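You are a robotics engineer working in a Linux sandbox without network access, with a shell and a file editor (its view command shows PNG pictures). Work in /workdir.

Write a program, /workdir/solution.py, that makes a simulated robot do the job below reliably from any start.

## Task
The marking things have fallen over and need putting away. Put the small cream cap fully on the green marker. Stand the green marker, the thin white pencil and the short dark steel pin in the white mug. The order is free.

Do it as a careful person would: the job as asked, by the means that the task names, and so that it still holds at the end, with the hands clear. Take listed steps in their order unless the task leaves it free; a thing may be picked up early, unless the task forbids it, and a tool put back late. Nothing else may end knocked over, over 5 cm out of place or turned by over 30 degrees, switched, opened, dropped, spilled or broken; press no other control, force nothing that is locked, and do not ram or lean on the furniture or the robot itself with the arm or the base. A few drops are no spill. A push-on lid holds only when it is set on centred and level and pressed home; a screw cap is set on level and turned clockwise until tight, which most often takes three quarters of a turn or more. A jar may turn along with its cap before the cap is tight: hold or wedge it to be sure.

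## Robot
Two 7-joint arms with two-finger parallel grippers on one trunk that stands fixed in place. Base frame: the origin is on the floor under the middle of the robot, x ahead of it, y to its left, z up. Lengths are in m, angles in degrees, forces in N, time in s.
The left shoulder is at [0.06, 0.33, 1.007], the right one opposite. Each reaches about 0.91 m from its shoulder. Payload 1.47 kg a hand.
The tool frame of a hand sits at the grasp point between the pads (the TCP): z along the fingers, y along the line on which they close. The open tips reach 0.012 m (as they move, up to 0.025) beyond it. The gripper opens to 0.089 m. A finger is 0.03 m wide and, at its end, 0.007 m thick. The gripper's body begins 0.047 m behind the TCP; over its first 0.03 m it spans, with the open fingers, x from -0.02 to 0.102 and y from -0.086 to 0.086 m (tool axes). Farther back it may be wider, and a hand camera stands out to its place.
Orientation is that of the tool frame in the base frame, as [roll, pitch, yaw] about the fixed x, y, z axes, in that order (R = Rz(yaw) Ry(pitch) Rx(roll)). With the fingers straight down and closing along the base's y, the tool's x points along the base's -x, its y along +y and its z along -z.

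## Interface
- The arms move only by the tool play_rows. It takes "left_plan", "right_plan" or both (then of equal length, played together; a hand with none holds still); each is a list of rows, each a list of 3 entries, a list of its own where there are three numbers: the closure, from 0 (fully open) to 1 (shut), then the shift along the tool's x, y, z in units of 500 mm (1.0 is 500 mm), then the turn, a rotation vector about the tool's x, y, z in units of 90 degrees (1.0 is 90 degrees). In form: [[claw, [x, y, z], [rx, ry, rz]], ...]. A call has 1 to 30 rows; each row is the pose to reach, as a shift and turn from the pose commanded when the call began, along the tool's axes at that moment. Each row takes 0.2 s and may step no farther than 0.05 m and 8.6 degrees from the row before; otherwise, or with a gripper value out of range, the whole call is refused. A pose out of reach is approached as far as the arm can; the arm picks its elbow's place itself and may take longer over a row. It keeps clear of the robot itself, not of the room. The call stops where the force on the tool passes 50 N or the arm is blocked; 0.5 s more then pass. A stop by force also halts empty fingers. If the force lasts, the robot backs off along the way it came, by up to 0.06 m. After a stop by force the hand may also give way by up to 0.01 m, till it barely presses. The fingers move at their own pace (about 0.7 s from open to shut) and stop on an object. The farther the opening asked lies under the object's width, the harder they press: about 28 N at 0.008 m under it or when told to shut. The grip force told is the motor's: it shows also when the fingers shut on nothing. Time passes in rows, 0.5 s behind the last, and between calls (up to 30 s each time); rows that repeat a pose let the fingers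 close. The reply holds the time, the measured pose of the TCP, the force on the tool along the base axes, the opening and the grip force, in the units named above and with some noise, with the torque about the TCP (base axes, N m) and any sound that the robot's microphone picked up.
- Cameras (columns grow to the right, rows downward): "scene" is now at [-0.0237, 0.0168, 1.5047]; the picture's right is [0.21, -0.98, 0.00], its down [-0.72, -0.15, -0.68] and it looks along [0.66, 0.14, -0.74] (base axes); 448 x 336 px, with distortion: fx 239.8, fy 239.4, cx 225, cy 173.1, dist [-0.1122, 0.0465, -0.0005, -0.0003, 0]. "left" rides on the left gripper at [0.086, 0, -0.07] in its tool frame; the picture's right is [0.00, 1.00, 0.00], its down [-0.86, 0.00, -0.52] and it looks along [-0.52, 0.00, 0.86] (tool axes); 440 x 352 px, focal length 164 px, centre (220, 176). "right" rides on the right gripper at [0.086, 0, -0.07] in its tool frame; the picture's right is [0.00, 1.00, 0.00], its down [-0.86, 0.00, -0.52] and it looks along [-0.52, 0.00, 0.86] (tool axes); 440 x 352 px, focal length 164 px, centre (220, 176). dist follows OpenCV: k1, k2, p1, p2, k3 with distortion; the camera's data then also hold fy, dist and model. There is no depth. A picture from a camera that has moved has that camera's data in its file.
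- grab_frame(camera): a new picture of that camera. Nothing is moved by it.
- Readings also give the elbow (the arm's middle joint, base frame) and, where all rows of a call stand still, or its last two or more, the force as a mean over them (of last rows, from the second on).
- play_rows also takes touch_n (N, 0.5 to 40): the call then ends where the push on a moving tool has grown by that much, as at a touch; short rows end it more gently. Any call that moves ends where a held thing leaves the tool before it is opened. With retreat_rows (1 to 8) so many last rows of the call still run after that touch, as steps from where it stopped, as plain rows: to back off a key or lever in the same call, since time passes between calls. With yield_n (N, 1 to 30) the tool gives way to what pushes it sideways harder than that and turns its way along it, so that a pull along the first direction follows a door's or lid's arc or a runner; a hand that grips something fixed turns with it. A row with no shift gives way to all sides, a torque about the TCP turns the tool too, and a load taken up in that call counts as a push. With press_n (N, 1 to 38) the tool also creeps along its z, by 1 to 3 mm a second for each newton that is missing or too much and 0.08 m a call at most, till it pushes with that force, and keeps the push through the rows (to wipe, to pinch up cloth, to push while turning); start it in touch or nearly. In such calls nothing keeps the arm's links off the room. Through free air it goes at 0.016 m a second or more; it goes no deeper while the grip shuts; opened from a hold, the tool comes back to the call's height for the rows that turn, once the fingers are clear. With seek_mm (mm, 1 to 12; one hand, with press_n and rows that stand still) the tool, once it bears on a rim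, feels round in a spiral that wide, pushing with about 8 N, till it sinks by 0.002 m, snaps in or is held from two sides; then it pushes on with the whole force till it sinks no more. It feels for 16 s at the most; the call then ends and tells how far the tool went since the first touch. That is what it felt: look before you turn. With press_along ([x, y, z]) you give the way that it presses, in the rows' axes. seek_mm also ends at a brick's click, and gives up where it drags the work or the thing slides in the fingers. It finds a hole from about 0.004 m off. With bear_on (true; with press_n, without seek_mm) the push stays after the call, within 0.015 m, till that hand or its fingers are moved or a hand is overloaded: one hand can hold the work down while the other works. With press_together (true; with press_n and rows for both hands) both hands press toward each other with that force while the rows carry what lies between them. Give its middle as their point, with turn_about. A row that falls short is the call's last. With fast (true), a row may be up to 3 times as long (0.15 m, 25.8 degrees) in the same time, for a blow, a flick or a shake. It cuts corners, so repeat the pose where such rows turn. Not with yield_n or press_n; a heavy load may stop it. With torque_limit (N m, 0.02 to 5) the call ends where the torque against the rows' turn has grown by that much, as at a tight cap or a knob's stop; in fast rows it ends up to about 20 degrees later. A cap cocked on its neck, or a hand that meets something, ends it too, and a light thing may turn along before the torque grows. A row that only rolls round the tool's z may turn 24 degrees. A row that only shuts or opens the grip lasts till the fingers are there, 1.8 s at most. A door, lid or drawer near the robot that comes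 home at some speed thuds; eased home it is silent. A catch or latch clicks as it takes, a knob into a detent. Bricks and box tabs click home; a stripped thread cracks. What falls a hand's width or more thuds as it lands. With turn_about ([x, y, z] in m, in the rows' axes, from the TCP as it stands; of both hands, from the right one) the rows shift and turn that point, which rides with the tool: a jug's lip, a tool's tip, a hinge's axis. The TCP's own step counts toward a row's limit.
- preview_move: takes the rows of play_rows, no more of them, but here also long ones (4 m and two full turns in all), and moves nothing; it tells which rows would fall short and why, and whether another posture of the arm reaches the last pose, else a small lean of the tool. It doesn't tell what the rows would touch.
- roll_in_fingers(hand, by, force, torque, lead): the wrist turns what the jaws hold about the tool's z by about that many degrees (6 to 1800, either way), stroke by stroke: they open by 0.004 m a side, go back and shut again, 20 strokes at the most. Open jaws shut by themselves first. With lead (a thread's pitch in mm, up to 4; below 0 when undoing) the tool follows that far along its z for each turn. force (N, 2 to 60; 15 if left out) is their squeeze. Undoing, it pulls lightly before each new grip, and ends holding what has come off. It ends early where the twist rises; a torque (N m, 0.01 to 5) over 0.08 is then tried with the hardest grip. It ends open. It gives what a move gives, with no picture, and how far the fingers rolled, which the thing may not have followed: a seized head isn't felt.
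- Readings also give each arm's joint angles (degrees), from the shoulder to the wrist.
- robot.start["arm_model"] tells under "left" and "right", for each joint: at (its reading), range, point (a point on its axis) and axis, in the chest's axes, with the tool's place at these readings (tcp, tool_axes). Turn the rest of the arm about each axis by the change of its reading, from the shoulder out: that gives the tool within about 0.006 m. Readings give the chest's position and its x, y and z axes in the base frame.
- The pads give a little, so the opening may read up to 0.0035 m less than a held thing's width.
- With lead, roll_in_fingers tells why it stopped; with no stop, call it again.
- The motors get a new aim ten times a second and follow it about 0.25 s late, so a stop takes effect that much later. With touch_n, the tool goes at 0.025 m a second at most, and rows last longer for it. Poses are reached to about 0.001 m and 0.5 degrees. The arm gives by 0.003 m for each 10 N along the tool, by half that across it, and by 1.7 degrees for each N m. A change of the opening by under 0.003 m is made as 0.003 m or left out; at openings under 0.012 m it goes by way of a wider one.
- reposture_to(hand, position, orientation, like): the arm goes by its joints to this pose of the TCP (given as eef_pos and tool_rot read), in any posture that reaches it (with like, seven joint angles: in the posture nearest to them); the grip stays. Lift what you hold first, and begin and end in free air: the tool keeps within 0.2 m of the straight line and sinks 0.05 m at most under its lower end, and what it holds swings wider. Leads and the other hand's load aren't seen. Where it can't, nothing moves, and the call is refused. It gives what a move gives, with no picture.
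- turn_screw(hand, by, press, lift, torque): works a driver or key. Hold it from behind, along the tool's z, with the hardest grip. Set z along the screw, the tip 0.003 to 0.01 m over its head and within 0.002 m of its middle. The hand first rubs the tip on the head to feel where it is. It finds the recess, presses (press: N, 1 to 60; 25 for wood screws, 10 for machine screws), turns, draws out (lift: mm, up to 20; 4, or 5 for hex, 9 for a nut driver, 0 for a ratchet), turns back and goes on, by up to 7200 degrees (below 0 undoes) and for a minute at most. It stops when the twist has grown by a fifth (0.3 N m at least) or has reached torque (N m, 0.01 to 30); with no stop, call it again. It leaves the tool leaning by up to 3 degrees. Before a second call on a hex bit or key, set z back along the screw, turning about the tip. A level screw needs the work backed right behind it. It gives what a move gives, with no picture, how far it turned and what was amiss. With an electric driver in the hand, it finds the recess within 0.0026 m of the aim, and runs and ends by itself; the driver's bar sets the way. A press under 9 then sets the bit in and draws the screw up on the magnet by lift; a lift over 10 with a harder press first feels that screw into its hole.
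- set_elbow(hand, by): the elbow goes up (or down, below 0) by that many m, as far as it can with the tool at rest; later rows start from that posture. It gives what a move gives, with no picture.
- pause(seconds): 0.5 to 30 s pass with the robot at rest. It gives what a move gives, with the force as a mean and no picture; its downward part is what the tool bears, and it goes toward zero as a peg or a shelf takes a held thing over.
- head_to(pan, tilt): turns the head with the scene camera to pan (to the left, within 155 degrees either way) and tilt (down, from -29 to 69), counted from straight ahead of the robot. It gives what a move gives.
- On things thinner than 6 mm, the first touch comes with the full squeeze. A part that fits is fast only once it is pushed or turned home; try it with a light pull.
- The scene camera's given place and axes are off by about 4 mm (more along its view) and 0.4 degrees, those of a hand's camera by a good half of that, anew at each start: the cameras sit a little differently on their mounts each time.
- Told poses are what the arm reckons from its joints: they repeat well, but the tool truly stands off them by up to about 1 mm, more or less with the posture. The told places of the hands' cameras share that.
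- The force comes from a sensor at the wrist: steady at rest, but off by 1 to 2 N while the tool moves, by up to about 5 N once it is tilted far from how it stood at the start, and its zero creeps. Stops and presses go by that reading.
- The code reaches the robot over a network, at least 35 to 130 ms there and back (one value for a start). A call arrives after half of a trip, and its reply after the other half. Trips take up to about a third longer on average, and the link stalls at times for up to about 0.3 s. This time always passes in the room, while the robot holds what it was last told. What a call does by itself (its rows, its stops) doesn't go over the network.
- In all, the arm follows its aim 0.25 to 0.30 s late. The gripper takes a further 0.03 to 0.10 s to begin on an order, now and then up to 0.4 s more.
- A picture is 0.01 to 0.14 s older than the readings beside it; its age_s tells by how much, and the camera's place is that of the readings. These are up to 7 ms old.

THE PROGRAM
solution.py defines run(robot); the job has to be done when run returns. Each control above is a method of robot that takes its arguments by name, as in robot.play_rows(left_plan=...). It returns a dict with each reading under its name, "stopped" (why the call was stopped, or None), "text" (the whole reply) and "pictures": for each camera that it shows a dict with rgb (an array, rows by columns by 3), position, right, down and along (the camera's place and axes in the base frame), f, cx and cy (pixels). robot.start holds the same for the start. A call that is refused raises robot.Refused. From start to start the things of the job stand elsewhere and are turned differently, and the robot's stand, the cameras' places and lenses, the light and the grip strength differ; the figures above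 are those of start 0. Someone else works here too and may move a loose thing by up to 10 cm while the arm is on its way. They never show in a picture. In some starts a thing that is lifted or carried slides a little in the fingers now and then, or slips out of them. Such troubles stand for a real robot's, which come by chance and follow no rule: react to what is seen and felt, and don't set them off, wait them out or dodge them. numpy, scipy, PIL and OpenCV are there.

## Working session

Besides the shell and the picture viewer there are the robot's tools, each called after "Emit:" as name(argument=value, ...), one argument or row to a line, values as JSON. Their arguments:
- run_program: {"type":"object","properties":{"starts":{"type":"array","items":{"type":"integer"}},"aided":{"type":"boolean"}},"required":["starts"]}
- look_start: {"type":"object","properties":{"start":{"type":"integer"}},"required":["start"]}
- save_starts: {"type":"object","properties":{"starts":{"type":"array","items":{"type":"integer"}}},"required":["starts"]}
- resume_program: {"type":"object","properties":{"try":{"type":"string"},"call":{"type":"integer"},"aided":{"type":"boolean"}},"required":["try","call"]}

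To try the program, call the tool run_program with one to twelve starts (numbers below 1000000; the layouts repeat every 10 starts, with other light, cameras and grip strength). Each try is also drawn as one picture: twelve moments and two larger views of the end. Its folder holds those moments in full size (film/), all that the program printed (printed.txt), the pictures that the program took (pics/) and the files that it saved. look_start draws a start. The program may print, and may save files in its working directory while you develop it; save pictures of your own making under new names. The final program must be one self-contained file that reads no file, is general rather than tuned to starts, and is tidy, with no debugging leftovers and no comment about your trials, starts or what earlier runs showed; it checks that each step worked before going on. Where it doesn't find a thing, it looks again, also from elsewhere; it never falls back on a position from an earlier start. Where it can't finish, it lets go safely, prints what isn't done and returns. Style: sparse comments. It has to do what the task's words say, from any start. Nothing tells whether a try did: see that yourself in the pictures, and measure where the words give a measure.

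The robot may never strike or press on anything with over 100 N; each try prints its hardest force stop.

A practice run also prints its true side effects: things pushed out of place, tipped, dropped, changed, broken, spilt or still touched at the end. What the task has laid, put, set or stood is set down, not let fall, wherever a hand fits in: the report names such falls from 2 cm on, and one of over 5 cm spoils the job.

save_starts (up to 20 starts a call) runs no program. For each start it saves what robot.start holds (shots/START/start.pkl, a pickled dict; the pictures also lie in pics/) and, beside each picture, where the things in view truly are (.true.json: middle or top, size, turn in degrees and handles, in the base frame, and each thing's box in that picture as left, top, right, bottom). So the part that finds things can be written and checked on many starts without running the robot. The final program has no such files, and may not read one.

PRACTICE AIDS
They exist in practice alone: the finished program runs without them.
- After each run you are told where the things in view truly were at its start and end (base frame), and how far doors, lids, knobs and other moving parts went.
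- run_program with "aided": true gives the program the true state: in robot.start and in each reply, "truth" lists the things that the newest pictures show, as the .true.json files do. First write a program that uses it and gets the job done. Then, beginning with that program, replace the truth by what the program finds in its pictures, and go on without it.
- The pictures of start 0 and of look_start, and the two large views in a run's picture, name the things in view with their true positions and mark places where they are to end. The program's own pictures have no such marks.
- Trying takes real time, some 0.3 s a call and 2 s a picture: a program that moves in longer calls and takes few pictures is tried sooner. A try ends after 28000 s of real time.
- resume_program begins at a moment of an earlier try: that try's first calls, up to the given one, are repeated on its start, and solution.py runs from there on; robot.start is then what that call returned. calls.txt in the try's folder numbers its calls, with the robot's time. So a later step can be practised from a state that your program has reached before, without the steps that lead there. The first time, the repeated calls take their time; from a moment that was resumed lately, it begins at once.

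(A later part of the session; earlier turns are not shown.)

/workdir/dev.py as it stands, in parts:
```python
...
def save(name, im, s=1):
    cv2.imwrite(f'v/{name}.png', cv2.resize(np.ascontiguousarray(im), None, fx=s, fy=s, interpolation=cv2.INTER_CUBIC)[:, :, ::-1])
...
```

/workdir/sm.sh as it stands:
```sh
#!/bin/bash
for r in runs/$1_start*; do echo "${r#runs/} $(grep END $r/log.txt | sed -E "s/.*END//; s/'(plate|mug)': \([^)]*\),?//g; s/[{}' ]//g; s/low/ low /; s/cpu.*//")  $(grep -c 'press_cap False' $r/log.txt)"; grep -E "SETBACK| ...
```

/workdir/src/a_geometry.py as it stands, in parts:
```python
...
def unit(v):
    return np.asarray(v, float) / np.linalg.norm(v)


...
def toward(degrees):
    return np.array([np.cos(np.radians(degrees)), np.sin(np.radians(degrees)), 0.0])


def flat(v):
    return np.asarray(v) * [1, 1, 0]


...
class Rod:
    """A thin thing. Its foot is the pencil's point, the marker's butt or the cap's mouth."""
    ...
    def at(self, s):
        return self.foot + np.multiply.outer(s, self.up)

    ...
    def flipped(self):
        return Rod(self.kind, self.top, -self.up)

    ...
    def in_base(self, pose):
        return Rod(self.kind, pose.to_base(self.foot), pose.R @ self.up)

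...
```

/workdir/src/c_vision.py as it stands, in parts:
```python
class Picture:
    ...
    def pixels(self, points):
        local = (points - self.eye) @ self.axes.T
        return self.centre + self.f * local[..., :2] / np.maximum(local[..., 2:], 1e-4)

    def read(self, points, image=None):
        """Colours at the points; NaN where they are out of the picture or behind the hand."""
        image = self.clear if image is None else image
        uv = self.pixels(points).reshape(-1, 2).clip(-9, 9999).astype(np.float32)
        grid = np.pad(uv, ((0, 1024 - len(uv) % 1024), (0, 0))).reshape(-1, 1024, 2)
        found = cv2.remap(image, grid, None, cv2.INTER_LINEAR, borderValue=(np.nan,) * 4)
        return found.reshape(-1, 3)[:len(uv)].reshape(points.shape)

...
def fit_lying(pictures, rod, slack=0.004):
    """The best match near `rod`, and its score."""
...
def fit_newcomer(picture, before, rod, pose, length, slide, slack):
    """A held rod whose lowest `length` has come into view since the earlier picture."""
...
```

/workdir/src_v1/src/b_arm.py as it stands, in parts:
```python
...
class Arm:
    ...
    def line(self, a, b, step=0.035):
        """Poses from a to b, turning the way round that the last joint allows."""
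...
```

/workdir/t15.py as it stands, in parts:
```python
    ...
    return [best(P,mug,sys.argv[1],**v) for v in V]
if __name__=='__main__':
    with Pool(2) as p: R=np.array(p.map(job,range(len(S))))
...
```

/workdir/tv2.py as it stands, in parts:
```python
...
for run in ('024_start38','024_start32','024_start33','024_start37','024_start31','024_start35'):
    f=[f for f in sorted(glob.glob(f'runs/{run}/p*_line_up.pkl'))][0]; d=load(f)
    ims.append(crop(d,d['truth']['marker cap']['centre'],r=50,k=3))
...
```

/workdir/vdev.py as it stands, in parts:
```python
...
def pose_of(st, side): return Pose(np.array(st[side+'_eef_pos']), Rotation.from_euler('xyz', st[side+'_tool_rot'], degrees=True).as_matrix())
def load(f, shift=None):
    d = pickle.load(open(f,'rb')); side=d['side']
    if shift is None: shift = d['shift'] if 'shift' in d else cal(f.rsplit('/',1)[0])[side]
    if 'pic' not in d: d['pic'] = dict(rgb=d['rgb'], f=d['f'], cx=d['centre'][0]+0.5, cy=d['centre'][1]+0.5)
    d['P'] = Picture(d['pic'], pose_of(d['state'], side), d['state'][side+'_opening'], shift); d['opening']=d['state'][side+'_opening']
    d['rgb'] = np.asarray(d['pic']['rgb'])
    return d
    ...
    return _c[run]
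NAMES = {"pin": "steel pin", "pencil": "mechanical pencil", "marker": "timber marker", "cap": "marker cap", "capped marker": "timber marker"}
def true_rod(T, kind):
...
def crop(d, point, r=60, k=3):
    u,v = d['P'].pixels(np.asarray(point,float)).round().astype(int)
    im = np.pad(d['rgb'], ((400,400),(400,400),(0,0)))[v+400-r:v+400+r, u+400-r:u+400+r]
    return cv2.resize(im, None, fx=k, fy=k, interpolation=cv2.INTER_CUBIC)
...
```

```bash
cd /workdir && ls runs/053_start264/p0[12]*.pkl runs/053_start264/p03*.pkl | xargs -n1 basename | tr '\n' ' '; python - <<'E'
from vdev import *
run='053_start264'
fs=sorted(glob.glob(f'runs/{run}/p*_line_up.pkl'))[:10]
ims=[]
for f in fs:
    d=load(f); st=d['state']; L=pose_of(st,'left'); k,foot,up=d['loads']['left']; m=Rod(k,foot,up).in_base(L)
    im=crop(d,m.top,50,3); cv2.putText(im,f"{d['k']} {d['side']}",(4,14),0,0.5,(255,0,0),1); ims.append(im)
ms=[load(f) for f in sorted(glob.glob(f'runs/{run}/p*_mouth_first.pkl'))[:4]]+[load(sorted(glob.glob(f'runs/{run}/p*_mouth_first.pkl'))[6])]
ims+=[crop(d,d['truth']['marker cap']['centre'],25,6) for d in ms]
Image.fromarray(np.vstack([np.hstack(ims[0:10:2]),np.hstack(ims[1:10:2]),np.hstack(ims[10:])])).save('v/a.png')
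E
```

```text
p010_overview.pkl p011_overview.pkl p012_overview.pkl p013_overview.pkl p014_overview.pkl p015_overview.pkl p016_inspect.pkl p017_mouth_first.pkl p018_mouth_first.pkl p019_inspect.pkl p020_confirm.pkl p021_confirm.pkl p022_inspect.pkl p023_confirm.pkl p024_cap_marker.pkl p025_line_up.pkl p026_line_up.pkl p027_line_up.pkl p028_line_up.pkl p029_line_up.pkl p030_line_up.pkl p031_line_up.pkl p032_line_up.pkl p033_line_up.pkl p034_line_up.pkl p035_line_up.pkl p036_line_up.pkl p037_line_up.pkl p038_line_up.pkl p039_line_up.pkl 
```

View /workdir/v/a.png

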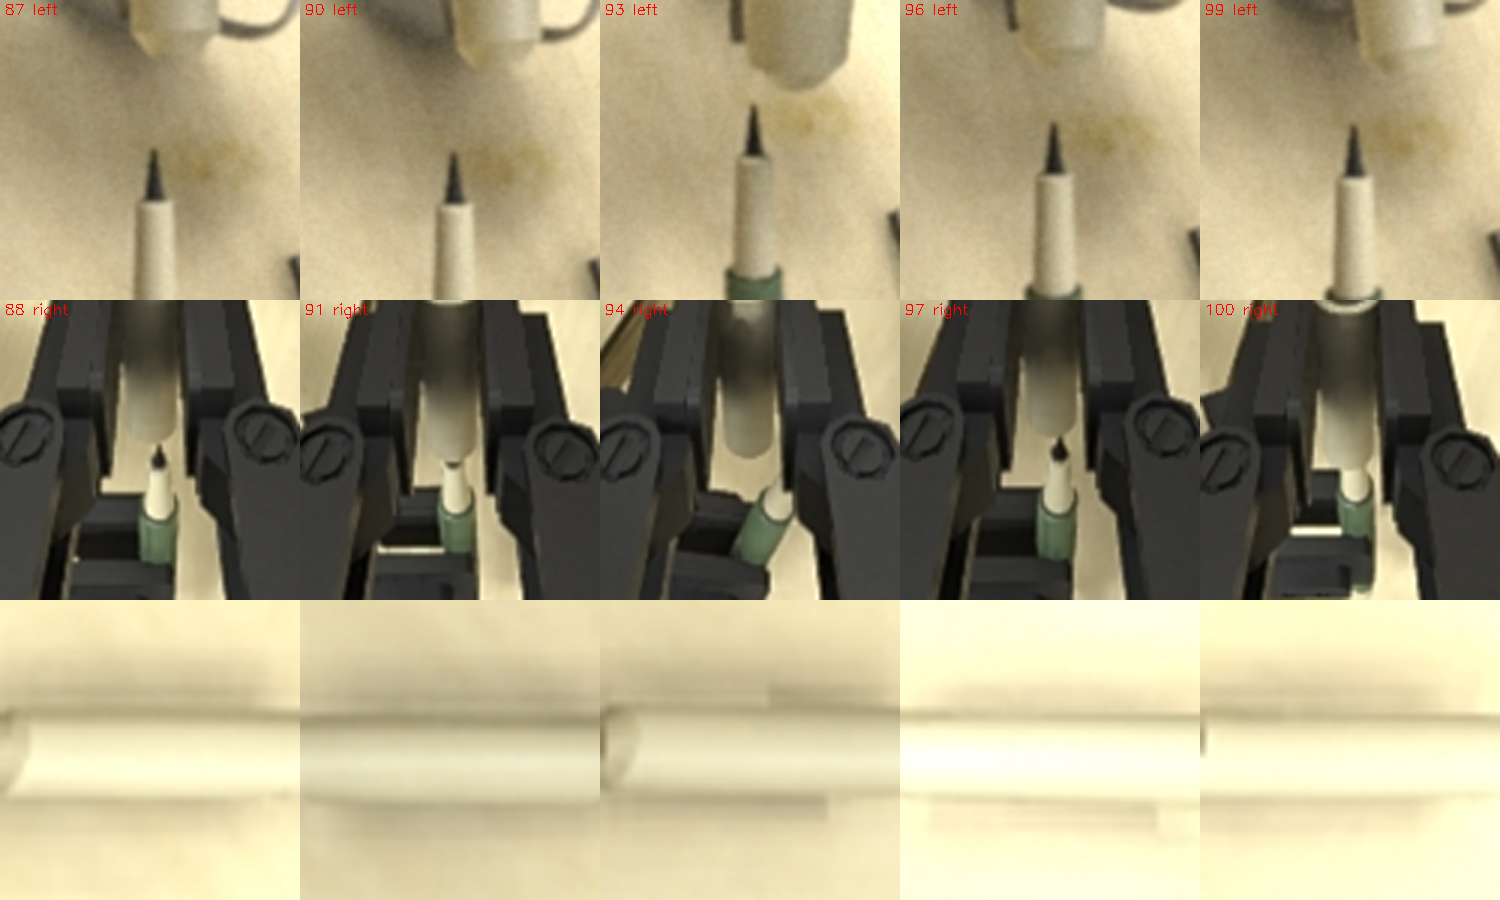

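```bash
cd /workdir && cat > /tmp/mouth.py <<'E'
import sys
sys.path.insert(0,'/workdir')
from vdev import *
rows=[]; out=[]
for run in sorted(glob.glob('runs/05[0-3]_start*')+glob.glob('runs/049_start*')):
    fs=sorted(glob.glob(run+'/p*_mouth_first.pkl'))
    log=open(run+'/log.txt').read()
    import re
    signs={int(k):(float(s),float(h)) for k,s,h in re.findall(r'\[(\d+)\] mouth_sign mouth_first (\S+) hd (\S+)',log)}
    for a,b in zip(fs[::2],fs[1::2]):
        A,B=load(a),load(b)
        if A['k'] not in signs or B['k'] not in signs: continue
        out.append((a,b,signs[A['k']],signs[B['k']]))
pickle.dump(out,open('/tmp/mouth.pkl','wb'))
out.sort(key=lambda o:abs(o[2][0]-o[3][0]))
print(len(out),[round(abs(o[2][0]-o[3][0]),2) for o in out])
for a,b,sa,sb in out[:12]:
    ims=[]
    for f,s in((a,sa),(b,sb)):
        d=load(f); im=crop(d,d['truth']['marker cap']['centre'],45,3)[70:200].copy(); cv2.putText(im,f"{f[5:22]} {s[0]}",(4,14),0,0.45,(255,0,0),1); ims.append(im)
    rows.append(np.hstack(ims))
Image.fromarray(np.hstack([np.vstack(rows[0::2]),np.vstack(rows[1::2])])).resize((1620,1170),Image.BICUBIC).save('v/a.png')
E
python /tmp/mouth.py
```

```text
63 [0.0, 0.0, 0.04, 0.04, 0.06, 0.12, 0.14, 0.17, 0.17, 0.17, 0.22, 0.22, 0.24, 0.25, 0.25, 0.25, 0.27, 0.27, 0.29, 0.3, 0.35, 0.36, 0.37, 0.38, 0.38, 0.41, 0.42, 0.44, 0.45, 0.45, 0.47, 0.47, 0.48, 0.48, 0.5, 0.52, 0.53, 0.54, 0.55, 0.55, 0.57, 0.59, 0.6, 0.61, 0.61, 0.62, 0.62, 0.62, 0.66, 0.67, 0.73, 0.77, 0.81, 0.83, 0.84, 0.85, 0.85, 0.85, 0.88, 0.91, 1.02, 1.12, 1.14]Traceback (most recent call last):
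  File "/tmp/mouth.py", line 20, in <module>
    d=load(f); im=crop(d,d['truth']['marker cap']['centre'],45,3)[70:200].copy(); cv2.putText(im,f"{f[5:22]} {s[0]}",(4,14),0,0.45,(255,0,0),1); ims.append(im)
                  ~~~~^^^^^^^^^^^^^^^^^^^^^^^^^^^^^^^^^^^^^^^^^^^
  File "/workdir/vdev.py", line 32, in crop
    return cv2.resize(im, None, fx=k, fy=k, interpolation=cv2.INTER_CUBIC)
           ~~~~~~~~~~^^^^^^^^^^^^^^^^^^^^^^^^^^^^^^^^^^^^^^^^^^^^^^^^^^^^^
cv2.error: OpenCV(4.12.0) /io/opencv/modules/imgproc/src/resize.cpp:4208: error: (-215:Assertion failed) !ssize.empty() in function 'resize'
```

View /workdir/v/a.png

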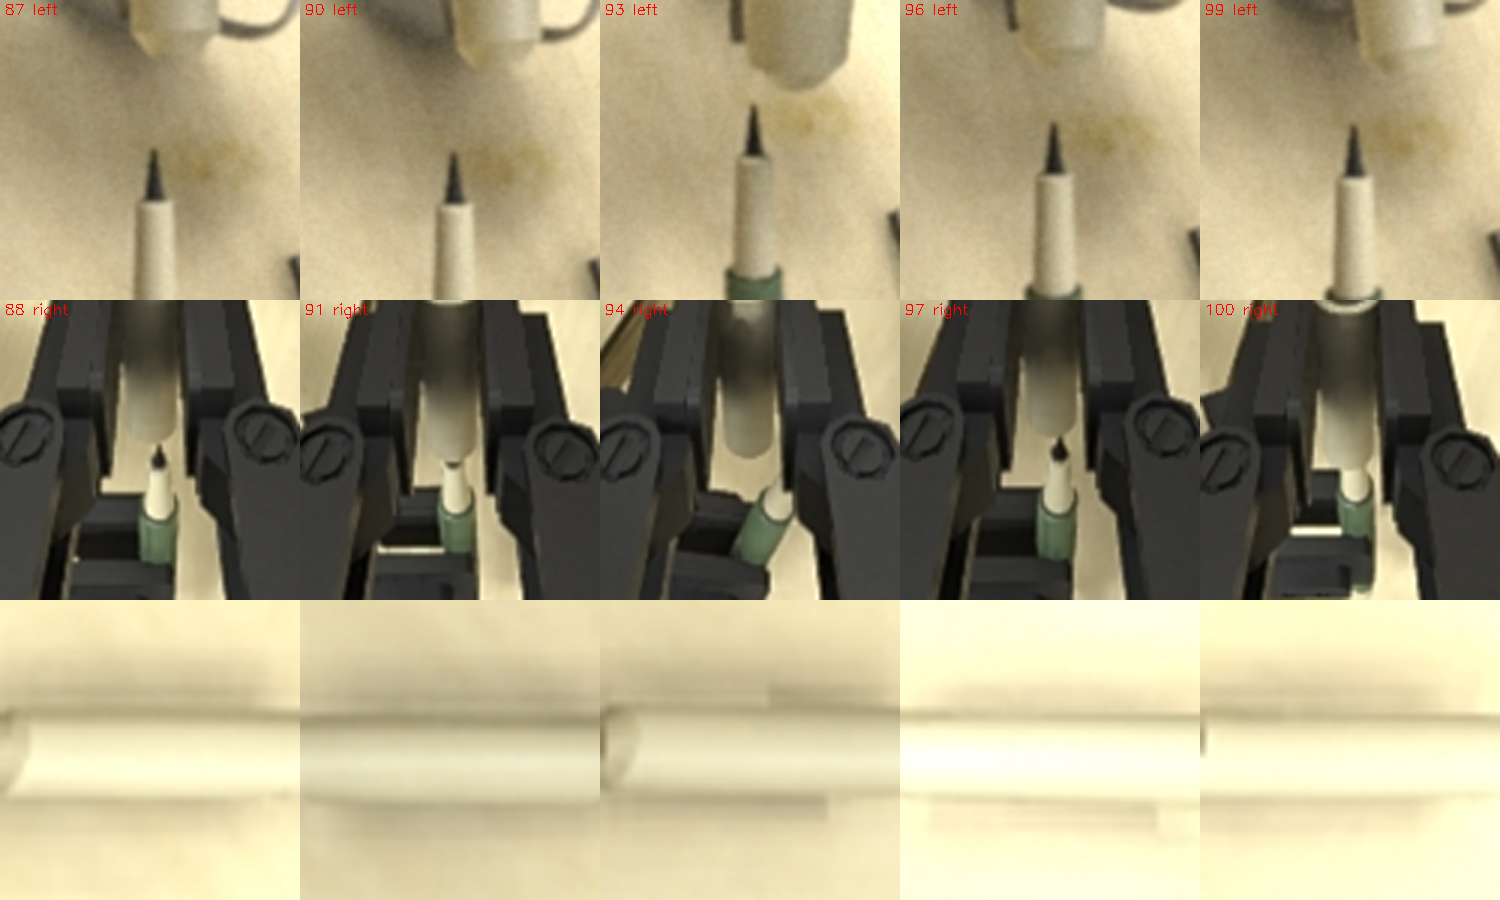

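```bash
cd /workdir && sed -i "s|        if A\['k'\] not in signs|        if np.linalg.norm(flat(A['P'].eye+B['P'].eye)/2-flat(A['truth']['marker cap']['centre']))>0.06: continue\n&|; s|,45,3)\[70:200\]|,60,3)[115:245]|; s|.resize((1620,1170),Image.BICUBIC)||" /tmp/mouth.py && python /tmp/mouth.py
```

```text
54 [0.0, 0.04, 0.04, 0.06, 0.12, 0.17, 0.24, 0.25, 0.25, 0.27, 0.29, 0.3, 0.35, 0.36, 0.37, 0.38, 0.41, 0.42, 0.44, 0.45, 0.45, 0.47, 0.47, 0.48, 0.48, 0.5, 0.52, 0.53, 0.54, 0.55, 0.55, 0.57, 0.59, 0.6, 0.61, 0.61, 0.62, 0.62, 0.62, 0.66, 0.67, 0.73, 0.77, 0.81, 0.83, 0.84, 0.85, 0.85, 0.85, 0.88, 0.91, 1.02, 1.12, 1.14]
```

View /workdir/v/a.png

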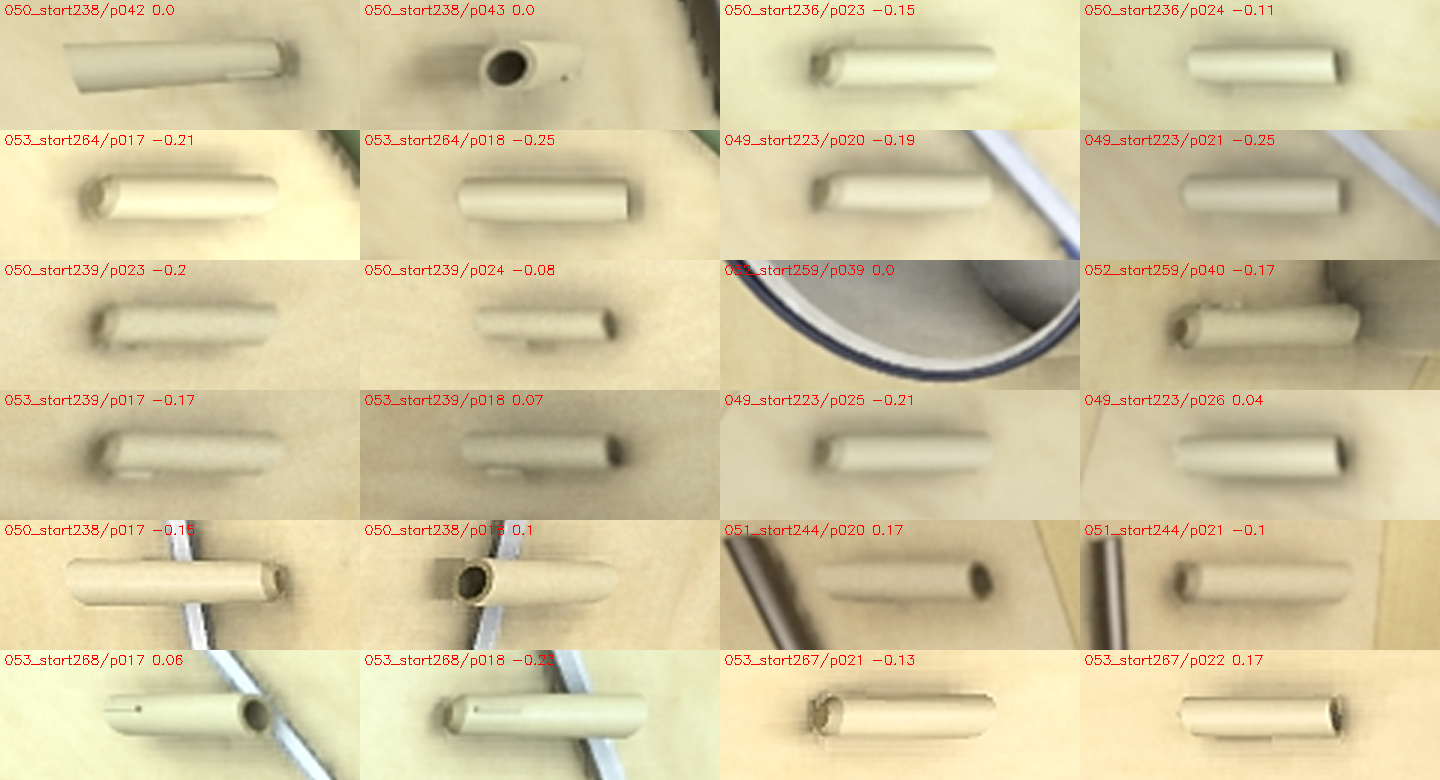

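```bash
cd /workdir && cat > /tmp/mouth2.py <<'E'
import sys
sys.path.insert(0,'/workdir')
from vdev import *
out=pickle.load(open('/tmp/mouth.pkl','rb'))
data=[]
for a,b,sa,sb in out:
    A,B=load(a),load(b); c=np.array(A['truth']['marker cap']['centre'])
    lab=int(sb[0]>sa[0])
    if any(k in a for k in('053_start264/p017','049_start223/p020','050_start238/p042')): lab=1
    up=toward(sa[1]); mid=flat(c)+(A['table']+0.007)*Z
    s,r=fit_lying([A['P'],B['P']],Rod('cap',mid-0.0275*up,up),0.008)
    if r.up@up<0: r=r.flipped()
    data.append((a[5:22],lab,(A['P'],r),(B['P'],r.flipped()),A['truth']['marker cap']['tilt']))
def dark(P,cap,rz,ra,lo=-0.004,hi=0.006):
    across=np.cross(cap.up,Z)
    middles=cap.at(np.arange(lo,hi,0.0007))[:,None]+np.linspace(-0.002,0.002,5)[:,None]*across
    end=P.read(middles[:,:,None]+np.array([rz*Z,-rz*Z,ra*across,-ra*across,0*Z])).mean((2,3))
    back=P.read(cap.at(np.linspace(0.01,0.04,8))+0.007*Z).mean()
    return np.nan_to_num(back-end).max()
for rz,ra in((0.0038,0.0038),(0.002,0.0038),(0.001,0.0038),(0,0.0038),(0,0.0025),(0.001,0.002),(0,0)):
    v=np.array([[dark(*d[2+d[1]],rz,ra),dark(*d[3-d[1]],rz,ra)] for d in data])
    k=np.argsort(v[:,0]-v[:,1])[:7]
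    print(rz,ra,'margin',(v[k,0]-v[k,1]).round(2),'mouth',np.sort(v[:,0])[:7].round(2),'closed',np.percentile(v[:,1],[10,50,90,100]).round(2),[data[i][0][9:] for i in k[:4]])
E
python /tmp/mouth2.py
```

```text
0.0038 0.0038 margin [-0.76 -0.17 -0.14 -0.04 -0.01  0.03  0.06] mouth [-0.31  0.45  0.46  0.51  0.53  0.54  0.64] closed [0.44 0.5  0.61 0.67] ['238/p042', '238/p017', '259/p039', '223/p020']
0.002 0.0038 margin [-0.78 -0.3  -0.23 -0.07 -0.04  0.04  0.06] mouth [-0.31  0.39  0.45  0.52  0.52  0.53  0.67] closed [0.46 0.53 0.69 0.75] ['238/p042', '238/p017', '259/p039', '223/p020']
0.001 0.0038 margin [-0.78 -0.41 -0.25 -0.08 -0.04  0.04  0.08] mouth [-0.31  0.35  0.45  0.51  0.52  0.53  0.69] closed [0.46 0.54 0.7  0.79] ['238/p042', '238/p017', '259/p039', '223/p020']
0 0.0038 margin [-0.78 -0.43 -0.27 -0.08 -0.04  0.02  0.1 ] mouth [-0.31  0.37  0.45  0.52  0.52  0.53  0.69] closed [0.46 0.55 0.72 0.81] ['238/p042', '238/p017', '259/p039', '223/p020']
0 0.0025 margin [-0.79 -0.5  -0.32 -0.09 -0.02  0.01  0.1 ] mouth [-0.31  0.38  0.45  0.53  0.54  0.56  0.72] closed [0.49 0.57 0.75 0.88] ['238/p042', '238/p017', '259/p039', '223/p020']
0.001 0.002 margin [-0.79 -0.44 -0.34 -0.09 -0.02  0.02  0.08] mouth [-0.31  0.37  0.45  0.53  0.56  0.57  0.72] closed [0.49 0.57 0.75 0.87] ['238/p042', '238/p017', '259/p039', '223/p020']
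0 0 margin [-0.81 -0.5  -0.36 -0.09 -0.03  0.    0.1 ] mouth [-0.3   0.4   0.45  0.53  0.58  0.59  0.77] closed [0.51 0.59 0.8  0.91] ['238/p042', '238/p017', '259/p039', '223/p020']
```

```bash
cd /workdir && grep -v "find_lying find\|find_mug\|choose_grasp\|TIGHT right line_up\|  slide 3.0\|  slide 1" runs/053_start264/log.txt | cut -c1-150 | awk -F'[][]' '$2>=328 && $2<=380'; echo; grep -v "find_lying find\|find_mug\|choose_grasp\|TIGHT right line_up\|  slide 3.0\|  slide 1" runs/053_start260/log.txt | cut -c1-150 | grep -A70 "in hand marker cap right \[-[01][0-9]" | head -64; grep -h "fit_held_marker" runs/053_start*/log.txt | awk '{print $4, $NF}' | sort -n | awk '{printf "%s/%s ", $1,$2}'
```

```text
[328] in hand marker cap right [-9.2  0.3 17.7] model [-12.5   0.   18.7] tilt 87 exp 90 op 0.0148
[328] done grasp 
[328] done pick 
[334] fit_newcomer line_up cap 0.75 dfoot [ 0.4 -0.   5.6] dang 4.3
[335] fit_held_marker line_up 0.78 dtop [-1.  -0.   1.8] dang 2.5
[337] fit_newcomer line_up cap 0.88 dfoot [-1.  -0.   4.3] dang 0.1
[338] fit_held_marker line_up 0.72 dtop [-1.7 -0.   1.3] dang 0.9
[342] fit_newcomer line_up cap 0.75 dfoot [ 3.  -0.   4.4] dang 0.1
[343] fit_held_marker line_up 0.78 dtop [-0.8 -0.   2.1] dang 2.6
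[346] fit_newcomer line_up cap 0.77 dfoot [3.  0.  4.2] dang 0.1
[347] fit_held_marker line_up 0.75 dtop [-0.8 -0.   1.9] dang 1.8
[349] fit_newcomer line_up cap 0.76 dfoot [ 7.3 -0.   4.4] dang 2.6
[350] fit_held_marker line_up 0.78 dtop [-0.7 -0.   2.1] dang 3.6
[350] PRESS dist 0.484 [29, 21, 6, 101, 66, 23, -32] [0.192, -0.25, 1.262] z [ 0.36  0.71 -0.61] left [19, -5, -4, 140, 83, 36, -66]
[352]   slide 35.0 did [-3.2  0.8  0.2] [-1.4, 1.3, 0.0] 
[356] done press_cap False
[359] fit_newcomer line_up cap 0.78 dfoot [9.1 0.  2.8] dang 4.6
[360] fit_held_marker line_up 0.56 dtop [ -4.3   0.  -15.1] dang 16.3
[364] fit_newcomer line_up cap 0.68 dfoot [ 5.7 -0.   1.1] dang 3.8
[365] fit_held_marker line_up 0.76 dtop [-12.6  -0.    1.1] dang 0.8
[368] fit_newcomer line_up cap 0.70 dfoot [11.7  0.  -0.5] dang 0.6
[369] fit_held_marker line_up 0.69 dtop [-3.4  0.   2.1] dang 1.7
[372] fit_newcomer line_up cap 0.59 dfoot [17.2 -0.   8.2] dang 27.6
[373] fit_held_marker line_up 0.65 dtop [ -7.2  -0.  -13. ] dang 15.0
[375] fit_newcomer line_up cap 0.77 dfoot [ 5.8  0.  -9.4] dang 0.5
[376] fit_held_marker line_up -0.02 dtop [-0.  -0.  -4.1] dang 1.1
[378] SETBACK cap_marker the cap did not go on

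[125] in hand marker cap right [-11.1   1.3  17.3] model [-11.8   0.   19. ] tilt 90 exp 90 op 0.0148
[125] done grasp 
[125] done pick 
[130] fit_newcomer line_up cap 0.77 dfoot [ 1.6 -0.   2.5] dang 0.0
[131] fit_held_marker line_up 0.80 dtop [-2.1  0.   0.4] dang 1.5
[133] fit_newcomer line_up cap 0.83 dfoot [-1.  -0.   2.8] dang 0.6
[134] fit_held_marker line_up 0.79 dtop [-2.5  0.   0.7] dang 2.1
[134] PRESS dist 0.412 [-1, 6, 21, 118, 69, 34, -45] [0.141, -0.313, 1.293] z [ 0.35  0.71 -0.61] left [135, -31, -96, 142, 10, -11, 2]
[136]   slide 35.0 did [-11.7   0.7  -0.1] [0.7, 0.3, 0.1] 
[139] done press_cap False
[140] in hand marker cap right [-10.    0.1  12.9] model [-12.8  -0.   22.1] tilt 63 exp 61 op 0.0148
[141] fit_newcomer line_up cap 0.72 dfoot [ 1.3 -0.   1.2] dang 0.3
[142] fit_held_marker line_up 0.79 dtop [-2.7  0.   0.9] dang 2.9
[144] fit_newcomer line_up cap 0.84 dfoot [-1.  -0.  -3.5] dang 0.0
[145] fit_held_marker line_up 0.85 dtop [-1.9  0.   0.5] dang 1.4
[147] fit_newcomer line_up cap 0.77 dfoot [-0.   0.   0.7] dang 0.1
[148] fit_held_marker line_up 0.75 dtop [-2.3  0.   0.6] dang 2.4
[151] fit_newcomer line_up cap 0.81 dfoot [-2.   0.  -4.2] dang 0.1
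[152] fit_held_marker line_up 0.74 dtop [-2.5  0.   0.6] dang 3.2
[154] fit_newcomer line_up cap 0.74 dfoot [1.3 0.  0.2] dang 0.1
[155] fit_held_marker line_up 0.77 dtop [-2.7  0.   0.7] dang 2.2
[155] PRESS dist 0.415 [0, 8, 21, 118, 70, 33, -44] [0.1468, -0.3119, 1.291] z [ 0.35  0.71 -0.61] left [136, -31, -96, 142, 10, -11, 2]
[157]   slide 35.0 did [-8.8  1.1 -0. ] [0.5, -0.3, -0.1] 
[160] done press_cap False
[164] fit_newcomer line_up cap 0.85 dfoot [-0.7 -0.   1.1] dang 0.8
[165] fit_held_marker line_up 0.80 dtop [-2.9 -0.   1.2] dang 3.5
[167] fit_newcomer line_up cap 0.81 dfoot [-0.4  0.  -3.6] dang 0.3
[168] fit_held_marker line_up 0.76 dtop [-2.8 -0.   0.5] dang 1.8
[171] fit_newcomer line_up cap 0.81 dfoot [-0.  0.  1.] dang 0.3
[172] fit_held_marker line_up 0.78 dtop [-2.8 -0.   0.6] dang 1.7
[175] fit_newcomer line_up cap 0.84 dfoot [-1.7  0.  -3.6] dang 0.8
[176] fit_held_marker line_up 0.81 dtop [-1.6 -0.   1.1] dang 3.6
[179] fit_newcomer line_up cap 0.75 dfoot [ 0.  -0.   0.8] dang 1.4
[180] fit_held_marker line_up 0.78 dtop [-2.5 -0.   0.5] dang 1.7
[180] PRESS dist 0.408 [0, 7, 21, 119, 72, 33, -45] [0.1431, -0.3119, 1.292] z [ 0.37  0.71 -0.6 ] left [136, -31, -96, 142, 10, -11, 2]
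[182]   slide 35.0 did [-10.8   0.3   0.7] [0.2, 0.2, 0.5] 
[186] done press_cap False
[188] fit_newcomer line_up cap 0.81 dfoot [-3.  -0.  -3.4] dang 1.2
[189] fit_held_marker line_up 0.79 dtop [-2.9  0.   1.3] dang 2.2
[191] fit_newcomer line_up cap 0.68 dfoot [ 2.3 -0.   0.2] dang 1.4
[192] fit_held_marker line_up 0.65 dtop [-2.7 -0.   1. ] dang 3.3
[194] fit_newcomer line_up cap 0.84 dfoot [ 0.3  0.  -4.4] dang 0.4
[195] fit_held_marker line_up 0.78 dtop [-3.2 -0.   1. ] dang 1.9
[198] fit_newcomer line_up cap 0.79 dfoot [ 0.  -0.  -0.2] dang 1.3
[199] fit_held_marker line_up 0.76 dtop [-2.8 -0.   0.3] dang 0.8
[201] fit_newcomer line_up cap 0.80 dfoot [-3. -0. -5.] dang 2.0
[202] fit_held_marker line_up 0.79 dtop [-2.4 -0.   0.9] dang 0.9
[202] PRESS dist 0.402 [0, 5, 21, 120, 73, 33, -49] [0.1362, -0.3118, 1.2941] z [ 0.37  0.71 -0.6 ] left [135, -31, -96, 142, 10, -11, 2]
[205]   slide 35.0 did [-35.4  -0.4  -0.4] [0.7, -0.1, -0.8] 
[213] heard snap stop 
[214]   slide 4.0 did [ 2.1 -0.8 -0.3] [8.5, -0.9, 0.0] 
[216]   slide 2.1 did [ 1.  -0.5 -0.1] [4.6, -0.8, -0.7] 
[219] done press_cap True
[225] done lower 0.8
[227] done put_down 
[227] done cap_marker 
[237] done unwind left load None
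[238] END {'marker': (89, 0.868), 'mug': (0, 0.87), 'pencil': (90, 0.87), 'pin': (90, 0.869), 'cap': (89, 0.87)} low 1.184 cpu 75 time 351.3
-0.02/1.1 0.35/1.6 0.54/12.7 0.56/16.3 0.57/17.3 0.59/15.6 0.63/7.5 0.65/15.0 0.65/3.3 0.65/3.4 0.67/4.0 0.69/1.7 0.70/1.9 0.72/0.9 0.73/2.1 0.73/3.1 0.74/1.8 0.74/3.2 0.74/3.6 0.74/8.8 0.75/1.8 0.75/2.4 0.75/3.6 0.75/3.9 0.76/0.8 0.76/0.8 0.76/1.8 0.76/1.9 0.76/2.4 0.76/3.4 0.76/3.5 0.76/4.6 0.77/1.3 0.77/2.1 0.77/2.2 0.78/1.7 0.78/1.7 0.78/1.9 0.78/2.1 0.78/2.5 0.78/2.6 0.78/3.6 0.79/0.8 0.79/0.9 0.79/1.7 0.79/1.8 0.79/2.1 0.79/2.1 0.79/2.1 0.79/2.2 0.79/2.3 0.79/2.5 0.79/2.9 0.80/0.9 0.80/1.5 0.80/2.3 0.80/2.3 0.80/3.5 0.81/1.3 0.81/2.1 0.81/2.4 0.81/2.9 0.81/3.4 0.81/3.6 0.82/1.6 0.83/1.3 0.85/0.0 0.85/0.6 0.85/1.4 0.86/1.3 
```

```bash
cd /workdir && cat > /tmp/lu.py <<'E'
import sys
sys.path.insert(0,'/workdir')
from vdev import *
def pairs(run):
    out=[]; before=None
    for f in sorted(glob.glob(f'runs/{run}/p*_*.pkl')):
        if f.endswith('cap_marker.pkl'): before=load(f); first=None
        if f.endswith('line_up.pkl'):
            d=load(f)
            if d['side']=='left':
                first=first or d['loads']['right']; out.append((before,d,Rod(*first)))
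    return out
if __name__=='__main__':
    ims=[]
    for run,ks in (('053_start260',range(2,6)),('050_start237',range(0,4)),('053_start264',range(0,2))):
        ps=pairs(run)
        for k in ks:
            b,d,cap=ps[k]; R=pose_of(d['state'],'right'); nom=cap.in_base(R)
            s,r=fit_newcomer(d['P'],b['P'],nom,R,0.022,0.021,0.008)
            now=Rod(*d['loads']['right']).in_base(R)
            im=crop(d,now.foot,50,3)
            ch=dict(d); ch['rgb']=(128+200*np.nan_to_num(d['P'].whole-b['P'].whole)).clip(0,255).astype(np.uint8); im2=crop(ch,now.foot,50,3)
            o=d['P'].pixels(now.foot).round()-50
            side=np.cross(r.up,r.foot-d['P'].eye); side=unit(side)*0.0068
            for sg in(-1,1):
                a,c=[tuple(((d['P'].pixels(r.at(t)+sg*side)-o+0.5)*3).astype(int)) for t in(0,0.022)]
                cv2.line(im,a,c,(255,0,0),1)
            cv2.putText(im,f"{run[-3:]} {d['k']} {s:.2f}",(4,290),0,0.5,(255,0,0),1); ims.append(np.vstack([im,im2]))
    Image.fromarray(np.vstack([np.hstack(ims[:5]),np.hstack(ims[5:])])).save('v/a.png')
E
python /tmp/lu.py
```

```text
(no output)
```

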